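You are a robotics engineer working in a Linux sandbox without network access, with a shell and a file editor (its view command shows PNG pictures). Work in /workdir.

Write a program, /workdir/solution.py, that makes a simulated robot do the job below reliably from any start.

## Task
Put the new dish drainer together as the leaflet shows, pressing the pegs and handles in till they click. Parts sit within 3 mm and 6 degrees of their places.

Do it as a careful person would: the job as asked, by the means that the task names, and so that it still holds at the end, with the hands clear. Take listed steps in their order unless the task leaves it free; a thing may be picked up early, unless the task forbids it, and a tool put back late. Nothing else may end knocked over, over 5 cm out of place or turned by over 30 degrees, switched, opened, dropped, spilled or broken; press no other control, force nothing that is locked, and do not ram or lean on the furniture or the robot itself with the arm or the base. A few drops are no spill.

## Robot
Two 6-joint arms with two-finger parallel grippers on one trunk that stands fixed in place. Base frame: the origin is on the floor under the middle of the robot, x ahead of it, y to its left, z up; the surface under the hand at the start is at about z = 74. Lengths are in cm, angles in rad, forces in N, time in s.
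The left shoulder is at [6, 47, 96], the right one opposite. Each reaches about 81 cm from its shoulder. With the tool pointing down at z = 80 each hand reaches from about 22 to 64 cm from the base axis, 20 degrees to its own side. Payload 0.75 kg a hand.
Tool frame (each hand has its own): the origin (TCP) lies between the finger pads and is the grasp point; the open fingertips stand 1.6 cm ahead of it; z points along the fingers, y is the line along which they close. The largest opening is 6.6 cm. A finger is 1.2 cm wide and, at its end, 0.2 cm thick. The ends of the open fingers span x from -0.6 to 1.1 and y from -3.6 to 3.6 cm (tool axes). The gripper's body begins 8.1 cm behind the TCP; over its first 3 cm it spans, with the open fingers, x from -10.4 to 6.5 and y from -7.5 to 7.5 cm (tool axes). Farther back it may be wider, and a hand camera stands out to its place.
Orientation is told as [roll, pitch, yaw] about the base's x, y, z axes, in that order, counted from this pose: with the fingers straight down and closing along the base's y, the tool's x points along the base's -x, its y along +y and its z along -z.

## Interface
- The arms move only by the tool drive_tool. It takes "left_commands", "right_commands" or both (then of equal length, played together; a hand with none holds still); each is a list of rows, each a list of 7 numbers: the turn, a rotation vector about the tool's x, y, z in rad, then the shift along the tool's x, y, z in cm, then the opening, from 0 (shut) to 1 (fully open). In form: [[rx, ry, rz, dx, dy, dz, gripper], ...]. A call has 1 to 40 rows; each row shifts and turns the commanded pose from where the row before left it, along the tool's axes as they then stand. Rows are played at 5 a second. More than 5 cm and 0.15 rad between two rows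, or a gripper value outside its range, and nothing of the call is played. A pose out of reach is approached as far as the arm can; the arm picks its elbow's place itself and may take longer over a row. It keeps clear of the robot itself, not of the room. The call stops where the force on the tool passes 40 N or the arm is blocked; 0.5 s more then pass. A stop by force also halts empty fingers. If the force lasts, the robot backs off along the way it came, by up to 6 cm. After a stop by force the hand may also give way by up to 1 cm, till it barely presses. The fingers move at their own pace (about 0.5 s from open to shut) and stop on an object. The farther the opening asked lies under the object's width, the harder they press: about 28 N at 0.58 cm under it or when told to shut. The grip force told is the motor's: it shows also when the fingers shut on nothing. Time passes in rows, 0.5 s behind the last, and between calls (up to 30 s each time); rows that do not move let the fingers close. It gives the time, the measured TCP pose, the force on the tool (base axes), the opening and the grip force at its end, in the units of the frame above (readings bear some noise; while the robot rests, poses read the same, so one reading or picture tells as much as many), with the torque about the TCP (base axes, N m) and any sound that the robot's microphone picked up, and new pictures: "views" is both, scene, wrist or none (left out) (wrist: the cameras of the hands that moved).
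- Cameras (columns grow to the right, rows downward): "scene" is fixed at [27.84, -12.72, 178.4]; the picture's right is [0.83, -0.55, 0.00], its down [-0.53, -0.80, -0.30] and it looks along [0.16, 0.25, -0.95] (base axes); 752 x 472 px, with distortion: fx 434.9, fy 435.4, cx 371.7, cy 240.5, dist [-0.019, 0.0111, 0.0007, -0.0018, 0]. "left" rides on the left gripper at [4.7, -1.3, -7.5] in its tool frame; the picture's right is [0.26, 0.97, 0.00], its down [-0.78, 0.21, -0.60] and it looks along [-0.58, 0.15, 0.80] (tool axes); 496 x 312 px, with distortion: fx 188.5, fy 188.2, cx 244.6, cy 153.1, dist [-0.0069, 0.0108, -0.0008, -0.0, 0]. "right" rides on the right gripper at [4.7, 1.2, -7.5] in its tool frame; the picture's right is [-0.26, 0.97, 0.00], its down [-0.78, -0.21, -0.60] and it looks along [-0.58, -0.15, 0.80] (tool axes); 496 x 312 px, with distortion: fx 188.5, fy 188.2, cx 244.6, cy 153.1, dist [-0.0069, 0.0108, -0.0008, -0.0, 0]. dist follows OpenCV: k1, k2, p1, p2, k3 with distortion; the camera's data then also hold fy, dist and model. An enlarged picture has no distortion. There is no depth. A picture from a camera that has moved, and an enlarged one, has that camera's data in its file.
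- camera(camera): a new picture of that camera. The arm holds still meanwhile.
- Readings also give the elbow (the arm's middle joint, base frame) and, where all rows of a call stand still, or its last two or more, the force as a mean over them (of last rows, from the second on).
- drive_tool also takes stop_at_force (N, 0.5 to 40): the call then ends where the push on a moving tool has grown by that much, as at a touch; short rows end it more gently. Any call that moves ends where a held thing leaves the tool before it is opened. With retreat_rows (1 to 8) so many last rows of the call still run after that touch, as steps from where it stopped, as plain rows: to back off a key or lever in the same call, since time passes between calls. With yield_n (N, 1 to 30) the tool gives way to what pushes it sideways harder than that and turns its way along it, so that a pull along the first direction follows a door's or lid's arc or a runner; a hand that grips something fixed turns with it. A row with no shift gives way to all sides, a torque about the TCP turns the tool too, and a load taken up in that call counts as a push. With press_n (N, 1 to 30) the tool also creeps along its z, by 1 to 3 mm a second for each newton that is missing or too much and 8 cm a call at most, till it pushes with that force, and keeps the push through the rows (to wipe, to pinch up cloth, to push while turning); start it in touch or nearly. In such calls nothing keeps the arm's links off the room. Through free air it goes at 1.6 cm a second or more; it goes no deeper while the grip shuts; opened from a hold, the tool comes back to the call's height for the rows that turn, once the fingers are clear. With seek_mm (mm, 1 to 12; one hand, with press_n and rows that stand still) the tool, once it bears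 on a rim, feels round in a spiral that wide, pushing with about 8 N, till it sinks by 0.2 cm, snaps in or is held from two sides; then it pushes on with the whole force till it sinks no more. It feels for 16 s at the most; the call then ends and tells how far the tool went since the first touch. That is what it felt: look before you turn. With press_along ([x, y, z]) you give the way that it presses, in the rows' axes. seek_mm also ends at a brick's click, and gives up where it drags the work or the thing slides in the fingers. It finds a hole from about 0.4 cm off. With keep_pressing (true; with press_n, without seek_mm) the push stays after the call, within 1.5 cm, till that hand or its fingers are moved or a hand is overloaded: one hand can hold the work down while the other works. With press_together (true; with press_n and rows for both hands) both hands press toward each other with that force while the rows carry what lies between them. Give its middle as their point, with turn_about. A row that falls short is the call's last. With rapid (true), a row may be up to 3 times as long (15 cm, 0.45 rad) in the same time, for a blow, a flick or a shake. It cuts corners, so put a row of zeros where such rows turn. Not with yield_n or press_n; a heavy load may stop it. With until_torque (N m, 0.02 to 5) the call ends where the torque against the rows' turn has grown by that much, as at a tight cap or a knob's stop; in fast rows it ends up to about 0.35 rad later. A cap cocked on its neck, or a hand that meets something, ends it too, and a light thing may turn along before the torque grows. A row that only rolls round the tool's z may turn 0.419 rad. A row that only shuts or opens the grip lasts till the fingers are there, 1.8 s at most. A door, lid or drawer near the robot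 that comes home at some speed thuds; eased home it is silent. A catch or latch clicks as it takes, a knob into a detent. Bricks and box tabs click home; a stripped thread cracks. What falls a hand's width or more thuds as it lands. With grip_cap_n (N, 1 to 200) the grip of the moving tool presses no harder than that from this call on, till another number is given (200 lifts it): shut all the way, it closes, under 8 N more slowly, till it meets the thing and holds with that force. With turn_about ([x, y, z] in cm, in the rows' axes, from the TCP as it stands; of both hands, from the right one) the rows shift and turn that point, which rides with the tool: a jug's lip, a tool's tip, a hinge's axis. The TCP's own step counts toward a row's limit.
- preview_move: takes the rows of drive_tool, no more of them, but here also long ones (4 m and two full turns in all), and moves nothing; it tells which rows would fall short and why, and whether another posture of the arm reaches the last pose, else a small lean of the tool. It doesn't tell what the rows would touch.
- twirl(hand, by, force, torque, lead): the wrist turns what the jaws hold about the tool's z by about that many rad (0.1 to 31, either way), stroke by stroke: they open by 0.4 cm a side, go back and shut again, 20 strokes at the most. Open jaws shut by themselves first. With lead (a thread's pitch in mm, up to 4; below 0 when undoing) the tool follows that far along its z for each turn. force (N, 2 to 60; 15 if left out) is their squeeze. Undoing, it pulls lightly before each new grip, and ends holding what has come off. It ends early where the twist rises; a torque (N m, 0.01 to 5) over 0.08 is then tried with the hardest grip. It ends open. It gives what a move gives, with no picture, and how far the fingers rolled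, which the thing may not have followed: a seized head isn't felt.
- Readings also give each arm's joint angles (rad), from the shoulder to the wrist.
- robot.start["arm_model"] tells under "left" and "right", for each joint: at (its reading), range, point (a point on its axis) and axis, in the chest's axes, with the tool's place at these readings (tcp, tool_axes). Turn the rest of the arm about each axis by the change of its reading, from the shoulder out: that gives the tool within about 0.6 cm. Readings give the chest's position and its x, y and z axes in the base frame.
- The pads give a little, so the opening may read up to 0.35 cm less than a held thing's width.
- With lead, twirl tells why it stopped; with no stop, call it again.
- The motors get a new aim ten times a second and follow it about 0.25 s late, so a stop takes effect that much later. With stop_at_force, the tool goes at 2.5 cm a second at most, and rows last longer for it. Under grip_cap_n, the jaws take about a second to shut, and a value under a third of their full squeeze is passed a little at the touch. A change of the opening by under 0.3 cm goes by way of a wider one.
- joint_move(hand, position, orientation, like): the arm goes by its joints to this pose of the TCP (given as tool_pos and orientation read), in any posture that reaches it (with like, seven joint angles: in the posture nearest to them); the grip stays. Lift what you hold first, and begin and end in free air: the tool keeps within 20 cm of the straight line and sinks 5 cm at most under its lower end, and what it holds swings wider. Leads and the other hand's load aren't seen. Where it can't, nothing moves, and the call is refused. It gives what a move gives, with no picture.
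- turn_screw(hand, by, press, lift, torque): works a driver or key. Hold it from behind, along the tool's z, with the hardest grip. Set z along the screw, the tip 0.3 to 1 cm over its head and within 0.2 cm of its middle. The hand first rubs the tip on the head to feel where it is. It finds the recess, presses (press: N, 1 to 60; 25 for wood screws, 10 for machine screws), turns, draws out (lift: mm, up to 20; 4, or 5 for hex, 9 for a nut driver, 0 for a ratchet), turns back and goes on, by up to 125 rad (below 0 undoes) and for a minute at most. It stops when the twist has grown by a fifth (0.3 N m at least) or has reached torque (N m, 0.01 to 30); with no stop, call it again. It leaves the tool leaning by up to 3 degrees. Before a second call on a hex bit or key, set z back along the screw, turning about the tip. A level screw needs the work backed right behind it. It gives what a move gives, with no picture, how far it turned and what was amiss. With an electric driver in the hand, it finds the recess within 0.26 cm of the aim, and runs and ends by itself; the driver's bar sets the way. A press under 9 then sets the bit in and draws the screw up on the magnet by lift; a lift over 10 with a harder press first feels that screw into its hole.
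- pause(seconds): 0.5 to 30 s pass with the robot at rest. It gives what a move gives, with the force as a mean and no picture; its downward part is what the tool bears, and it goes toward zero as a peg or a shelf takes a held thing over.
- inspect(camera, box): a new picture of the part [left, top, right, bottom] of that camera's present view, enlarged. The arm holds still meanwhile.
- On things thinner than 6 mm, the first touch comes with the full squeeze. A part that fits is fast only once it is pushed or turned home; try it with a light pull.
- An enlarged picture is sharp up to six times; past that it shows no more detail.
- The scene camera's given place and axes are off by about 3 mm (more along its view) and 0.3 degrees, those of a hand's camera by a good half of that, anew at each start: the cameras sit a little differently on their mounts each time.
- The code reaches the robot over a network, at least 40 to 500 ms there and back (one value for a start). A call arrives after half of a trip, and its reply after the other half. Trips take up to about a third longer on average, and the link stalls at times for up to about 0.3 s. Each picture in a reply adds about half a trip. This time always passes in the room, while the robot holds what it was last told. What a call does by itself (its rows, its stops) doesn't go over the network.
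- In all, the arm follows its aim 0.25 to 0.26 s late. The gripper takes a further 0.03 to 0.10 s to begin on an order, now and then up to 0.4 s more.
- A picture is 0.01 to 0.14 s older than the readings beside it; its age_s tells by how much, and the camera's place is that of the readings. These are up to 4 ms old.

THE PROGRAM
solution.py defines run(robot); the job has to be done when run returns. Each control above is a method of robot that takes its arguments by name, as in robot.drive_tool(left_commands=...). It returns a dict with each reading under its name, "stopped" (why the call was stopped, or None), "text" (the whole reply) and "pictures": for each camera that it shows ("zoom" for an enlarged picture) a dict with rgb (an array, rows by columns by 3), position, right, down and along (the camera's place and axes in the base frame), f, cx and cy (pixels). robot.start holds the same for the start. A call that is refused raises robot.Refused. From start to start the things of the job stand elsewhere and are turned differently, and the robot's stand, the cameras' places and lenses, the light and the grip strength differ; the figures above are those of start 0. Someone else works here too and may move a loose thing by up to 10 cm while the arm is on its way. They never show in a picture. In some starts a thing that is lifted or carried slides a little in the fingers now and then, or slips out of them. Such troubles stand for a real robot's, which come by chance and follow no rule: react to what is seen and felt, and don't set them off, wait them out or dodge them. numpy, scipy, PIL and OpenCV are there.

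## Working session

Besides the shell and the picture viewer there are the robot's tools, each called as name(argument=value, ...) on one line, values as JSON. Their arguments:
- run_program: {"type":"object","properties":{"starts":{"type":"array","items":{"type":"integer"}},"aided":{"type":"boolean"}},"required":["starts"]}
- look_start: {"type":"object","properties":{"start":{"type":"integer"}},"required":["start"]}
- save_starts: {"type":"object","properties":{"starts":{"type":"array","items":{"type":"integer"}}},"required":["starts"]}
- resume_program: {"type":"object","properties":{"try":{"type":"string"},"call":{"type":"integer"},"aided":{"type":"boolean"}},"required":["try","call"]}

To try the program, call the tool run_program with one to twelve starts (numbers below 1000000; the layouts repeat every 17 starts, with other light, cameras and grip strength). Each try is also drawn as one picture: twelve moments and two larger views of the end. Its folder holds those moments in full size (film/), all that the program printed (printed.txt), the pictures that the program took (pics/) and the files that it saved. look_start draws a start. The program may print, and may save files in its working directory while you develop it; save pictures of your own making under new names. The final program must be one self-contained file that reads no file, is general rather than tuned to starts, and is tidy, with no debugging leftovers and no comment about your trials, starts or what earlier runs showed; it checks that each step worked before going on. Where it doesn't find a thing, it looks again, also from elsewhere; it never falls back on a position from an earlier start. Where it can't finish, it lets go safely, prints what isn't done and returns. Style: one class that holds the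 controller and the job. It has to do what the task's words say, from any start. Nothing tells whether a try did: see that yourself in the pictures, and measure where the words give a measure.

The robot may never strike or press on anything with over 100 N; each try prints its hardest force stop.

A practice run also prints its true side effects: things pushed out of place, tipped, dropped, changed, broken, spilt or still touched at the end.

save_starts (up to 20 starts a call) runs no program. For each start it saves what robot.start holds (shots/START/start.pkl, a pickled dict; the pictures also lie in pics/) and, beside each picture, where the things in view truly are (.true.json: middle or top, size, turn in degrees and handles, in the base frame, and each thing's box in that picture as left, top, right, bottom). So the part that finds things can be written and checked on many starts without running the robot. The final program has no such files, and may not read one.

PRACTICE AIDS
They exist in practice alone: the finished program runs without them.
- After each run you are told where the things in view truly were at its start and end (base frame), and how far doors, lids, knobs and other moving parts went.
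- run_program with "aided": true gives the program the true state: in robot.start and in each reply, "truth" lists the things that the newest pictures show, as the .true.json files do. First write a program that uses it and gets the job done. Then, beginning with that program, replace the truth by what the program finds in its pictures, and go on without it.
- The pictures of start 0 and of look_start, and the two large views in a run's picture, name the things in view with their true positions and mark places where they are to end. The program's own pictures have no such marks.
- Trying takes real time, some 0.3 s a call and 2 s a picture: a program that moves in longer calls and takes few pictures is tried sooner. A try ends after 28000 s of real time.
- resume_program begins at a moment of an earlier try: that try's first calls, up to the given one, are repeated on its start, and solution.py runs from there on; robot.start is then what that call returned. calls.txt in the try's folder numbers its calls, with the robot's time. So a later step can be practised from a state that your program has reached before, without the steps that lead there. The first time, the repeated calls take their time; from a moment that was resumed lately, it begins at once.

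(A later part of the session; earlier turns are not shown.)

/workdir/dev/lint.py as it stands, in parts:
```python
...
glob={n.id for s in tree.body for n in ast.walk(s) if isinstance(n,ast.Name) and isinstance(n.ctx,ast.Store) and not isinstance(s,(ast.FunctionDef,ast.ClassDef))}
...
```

run_program(starts=[161,163,168,171], aided=true)

```text
start 161: the program ran to its end; ended at 511 s after 265 calls; force stops 0; side effects: none; picture: runs/051_start161/film.png
truly, at the start (base frame, cm): drainer base middle [48.6, 10.2, 75.2], turned 157.0 degrees; tall plate hoop middle [57.7, 48.3, 79.1], turned -88.0 degrees; tall plate hoop middle [43.9, 40.9, 79.1], turned -88.0 degrees; tall plate hoop middle [58.1, 34.3, 79.1], turned -88.0 degrees; low plate hoop middle [43.7, 47.9, 77.7], turned -88.0 degrees; low plate hoop middle [57.9, 41.3, 77.7], turned -88.0 degrees; low plate hoop middle [44.1, 33.9, 77.7], turned -88.0 degrees; cutlery cup middle [47.0, -24.5, 79.1], turned 180.0 degrees; cutlery cup middle [53.1, -39.2, 78.7], turned -65.0 degrees; tumbler peg middle [40.0, -14.0, 79.1], turned 90.0 degrees; tumbler peg middle [40.0, -19.0, 79.1], turned 90.0 degrees; tumbler peg middle [40.0, -24.0, 79.1], turned 90.0 degrees; tumbler peg middle [40.0, -29.0, 79.1], turned 90.0 degrees; drainer handle middle [56.5, -23.5, 77.6], turned -90.0 degrees; drainer handle middle [56.5, -29.5, 77.6], turned -90.0 degrees; hoop packing tray middle [50.9, 41.1, 74.8], turned -88.0 degrees
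truly, at the end (base frame, cm): drainer base middle [37.3, 9.5, 75.2], turned -97.0 degrees; tall plate hoop middle [42.6, 17.8, 79.2], turned -97.0 degrees; tall plate hoop middle [42.9, 20.7, 79.2], turned -97.0 degrees; tall plate hoop middle [42.2, 15.0, 79.2], turned -97.0 degrees; low plate hoop middle [41.5, 9.2, 77.8], turned -97.0 degrees; low plate hoop middle [41.8, 12.1, 77.8], turned -97.0 degrees; low plate hoop middle [41.2, 6.3, 77.8], turned -97.0 degrees; cutlery cup middle [47.2, -24.6, 79.1], turned 180.0 degrees; cutlery cup middle [53.1, -39.2, 78.7], turned -65.0 degrees; tumbler peg middle [40.2, -14.0, 79.1], turned 90.0 degrees; tumbler peg middle [40.2, -19.0, 79.1], turned 90.0 degrees; tumbler peg middle [40.2, -24.0, 79.1], turned 90.0 degrees; tumbler peg middle [40.2, -29.0, 79.1], turned 90.0 degrees; drainer handle middle [56.7, -23.6, 77.6], turned -90.0 degrees; drainer handle middle [56.6, -29.6, 77.6], turned -90.0 degrees

start 163: the program ran to its end; ended at 472 s after 272 calls; force stops 0; side effects: none; picture: runs/051_start163/film.png
truly, at the start (base frame, cm): drainer base middle [55.5, -0.3, 75.2], turned -89.0 degrees; tall plate hoop middle [60.1, 38.9, 79.1], turned -88.0 degrees; tall plate hoop middle [46.4, 31.3, 79.1], turned -88.0 degrees; tall plate hoop middle [60.7, 24.9, 79.1], turned -88.0 degrees; low plate hoop middle [46.1, 38.3, 77.7], turned -88.0 degrees; low plate hoop middle [60.4, 31.9, 77.7], turned -88.0 degrees; low plate hoop middle [46.7, 24.3, 77.7], turned -88.0 degrees; cutlery cup middle [46.9, -36.4, 79.1], turned -11.0 degrees; cutlery cup middle [34.9, -5.4, 78.7], turned 138.0 degrees; tumbler peg middle [41.3, -24.5, 79.1], turned 90.0 degrees; tumbler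 peg middle [41.4, -29.5, 79.1], turned 90.0 degrees; tumbler peg middle [41.4, -34.5, 79.1], turned 90.0 degrees; tumbler peg middle [41.4, -39.5, 79.1], turned 90.0 degrees; drainer handle middle [57.9, -33.8, 77.6], turned -90.0 degrees; drainer handle middle [57.9, -39.8, 77.6], turned -90.0 degrees; hoop packing tray middle [53.4, 31.6, 74.8], turned -88.0 degrees
truly, at the end (base frame, cm): drainer base middle [37.9, 1.1, 75.2], turned -89.0 degrees; tall plate hoop middle [41.9, 10.1, 79.2], turned -88.0 degrees; tall plate hoop middle [41.8, 13.0, 79.2], turned -88.0 degrees; tall plate hoop middle [41.9, 7.2, 79.2], turned -88.0 degrees; low plate hoop middle [42.0, 4.3, 77.8], turned -88.0 degrees; low plate hoop middle [42.1, -1.5, 77.8], turned -89.0 degrees; low plate hoop middle [42.0, 1.4, 77.8], turned -88.0 degrees; cutlery cup middle [46.9, -36.4, 79.1], turned -11.0 degrees; cutlery cup middle [43.9, -52.5, 78.7], turned 90.0 degrees; tumbler peg middle [41.3, -24.5, 79.1], turned 90.0 degrees; tumbler peg middle [41.4, -29.5, 79.1], turned 90.0 degrees; tumbler peg middle [41.4, -34.5, 79.1], turned 90.0 degrees; tumbler peg middle [41.4, -39.5, 79.1], turned 90.0 degrees; drainer handle middle [57.9, -33.8, 77.6], turned -90.0 degrees; drainer handle middle [57.9, -39.8, 77.6], turned -90.0 degrees

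start 168: the program ran to its end; ended at 398 s after 223 calls; force stops 0; side effects: none; picture: runs/051_start168/film.png
truly, at the start (base frame, cm): drainer base middle [50.8, 0.3, 75.2], turned -84.0 degrees; tall plate hoop middle [52.5, 40.2, 79.1], turned -86.0 degrees; tall plate hoop middle [39.0, 32.2, 79.1], turned -86.0 degrees; tall plate hoop middle [53.5, 26.2, 79.1], turned -86.0 degrees; low plate hoop middle [38.5, 39.2, 77.7], turned -86.0 degrees; low plate hoop middle [53.0, 33.2, 77.7], turned -86.0 degrees; low plate hoop middle [39.5, 25.2, 77.7], turned -86.0 degrees; cutlery cup middle [42.3, -29.2, 79.1], turned -99.0 degrees; cutlery cup middle [32.2, -47.4, 78.7], turned -147.0 degrees; tumbler peg middle [35.0, -24.0, 79.1], turned 90.0 degrees; tumbler peg middle [35.0, -29.0, 79.1], turned 90.0 degrees; tumbler peg middle [35.0, -34.0, 79.1], turned 90.0 degrees; tumbler peg middle [35.0, -39.0, 79.1], turned 90.0 degrees; drainer handle middle [51.5, -33.5, 77.6], turned -90.0 degrees; drainer handle middle [51.5, -39.5, 77.6], turned -90.0 degrees; hoop packing tray middle [46.0, 32.7, 74.8], turned -86.0 degrees
truly, at the end (base frame, cm): drainer base middle [39.8, 0.4, 75.2], turned -40.0 degrees; tall plate hoop middle [35.7, 9.3, 79.2], turned -40.0 degrees; tall plate hoop middle [33.5, 11.3, 79.2], turned -40.0 degrees; tall plate hoop middle [37.9, 7.5, 79.2], turned -40.0 degrees; low plate hoop middle [42.4, 3.8, 77.8], turned -40.0 degrees; low plate hoop middle [40.1, 5.6, 77.8], turned 140.0 degrees; low plate hoop middle [44.6, 1.9, 77.8], turned 140.0 degrees; cutlery cup middle [42.3, -29.5, 79.1], turned -99.0 degrees; cutlery cup middle [32.2, -47.4, 78.7], turned -147.0 degrees; tumbler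 peg middle [35.0, -24.2, 79.1], turned 90.0 degrees; tumbler peg middle [35.0, -29.2, 79.1], turned 90.0 degrees; tumbler peg middle [35.0, -34.2, 79.1], turned 90.0 degrees; tumbler peg middle [35.0, -39.2, 79.1], turned 90.0 degrees; drainer handle middle [51.5, -33.8, 77.6], turned -90.0 degrees; drainer handle middle [51.5, -39.8, 77.6], turned -90.0 degrees

start 171: the program ran to its end; ended at 521 s after 271 calls; force stops 0; side effects: none; picture: runs/051_start171/film.png
truly, at the start (base frame, cm): drainer base middle [53.2, 4.8, 75.2], turned 178.0 degrees; tall plate hoop middle [64.2, 38.8, 79.1], turned -86.0 degrees; tall plate hoop middle [50.7, 30.9, 79.1], turned -86.0 degrees; tall plate hoop middle [65.2, 24.9, 79.1], turned -86.0 degrees; low plate hoop middle [50.2, 37.8, 77.7], turned -86.0 degrees; low plate hoop middle [64.7, 31.9, 77.7], turned -86.0 degrees; low plate hoop middle [51.2, 23.9, 77.7], turned -86.0 degrees; cutlery cup middle [38.5, -26.5, 78.7], turned -86.0 degrees; cutlery cup middle [37.4, -36.1, 78.7], turned 14.0 degrees; tumbler peg middle [47.2, -23.6, 79.1], turned 91.0 degrees; tumbler peg middle [47.3, -28.6, 79.1], turned 91.0 degrees; tumbler peg middle [47.4, -33.6, 79.1], turned 91.0 degrees; tumbler peg middle [47.4, -38.6, 79.1], turned 91.0 degrees; drainer handle middle [63.8, -32.9, 77.6], turned -89.0 degrees; drainer handle middle [63.9, -38.9, 77.6], turned -89.0 degrees; hoop packing tray middle [57.7, 31.4, 74.8], turned -86.0 degrees
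truly, at the end (base frame, cm): drainer base middle [43.6, 1.0, 75.2], turned -99.0 degrees; tall plate hoop middle [49.1, 9.2, 79.2], turned -99.0 degrees; tall plate hoop middle [49.6, 12.0, 79.2], turned -99.0 degrees; tall plate hoop middle [48.7, 6.3, 79.2], turned -99.0 degrees; low plate hoop middle [47.8, 0.6, 77.8], turned -99.0 degrees; low plate hoop middle [47.4, -2.3, 77.8], turned -99.0 degrees; low plate hoop middle [48.2, 3.5, 77.8], turned -99.0 degrees; cutlery cup middle [38.5, -26.5, 78.7], turned -86.0 degrees; cutlery cup middle [37.4, -36.1, 78.7], turned 14.0 degrees; tumbler peg middle [47.2, -23.6, 79.1], turned 91.0 degrees; tumbler peg middle [47.3, -28.6, 79.1], turned 91.0 degrees; tumbler peg middle [47.4, -33.6, 79.1], turned 91.0 degrees; tumbler peg middle [47.4, -38.6, 79.1], turned 91.0 degrees; drainer handle middle [63.8, -32.9, 77.6], turned -89.0 degrees; drainer handle middle [63.9, -38.9, 77.6], turned -89.0 degrees
the fingers missed the low hoop
```

```bash
cd /workdir && cp clean_v6.py solution.py && cmp solution.py runs/050_start184/solution.py && echo "solution.py is the file of run 050"; python dev/lint.py; grep -n "open(\|pickle\|truth\|imwrite\|self.note\|^class \|^import\|^from" solution.py; python - <<'E'
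import glob
for d in sorted(glob.glob('runs/051_*')):
    out=''
    for l in open(d+'/log.txt'):
        w=l.split()
        if len(w)<2: continue
        if w[1]=='FIT': out+=' | '+w[2][1]
        if w[1]=='FORCED': out+=' F'
        if w[1]=='rocked': out+=' rock'
        if w[1]=='over': out+=' ins'
        if w[1]=='TROUBLE': out+=' TR'
        if w[1]=='CHECK' and 'TRUE' in l: out+=' P' if float(l[l.index(' z '):].split()[1])>.3 else ' ok'
    print(d[-3:],out)
E
cat runs/050_*/printed.txt | sort | uniq -c
```

```text
solution.py is the file of run 050
unused globals {'_'}
unused methods {'__init__'}
unread attrs set()
unknown attrs set()
dups []
1:import itertools
2:import math
3:import re
4:from types import SimpleNamespace
6:import cv2
7:import numpy as np
8:from scipy.sparse import csr_matrix
9:from scipy.sparse.csgraph import dijkstra
10:from scipy.spatial.transform import Rotation
1186:class DrainerJob:
161  | t F P rock ok | t ins ok | t F P rock ok | l F P rock ok | l F P rock ok | l F P rock ok
163  | t F P rock ok | t F P rock ok | t ins ok | l ins rock ok | l F P rock ok | l F P rock ok
168  | t F P rock ok | t ins ok | t ins ok | l F P rock ok | l ins ok | l ins ok
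171  | t ins ok | t F P rock ok | t ins ok | l F P TR P rock ok | l F P rock ok | l F P rock ok
     12 The drainer is put together.
      3 the cup is not where it was
```

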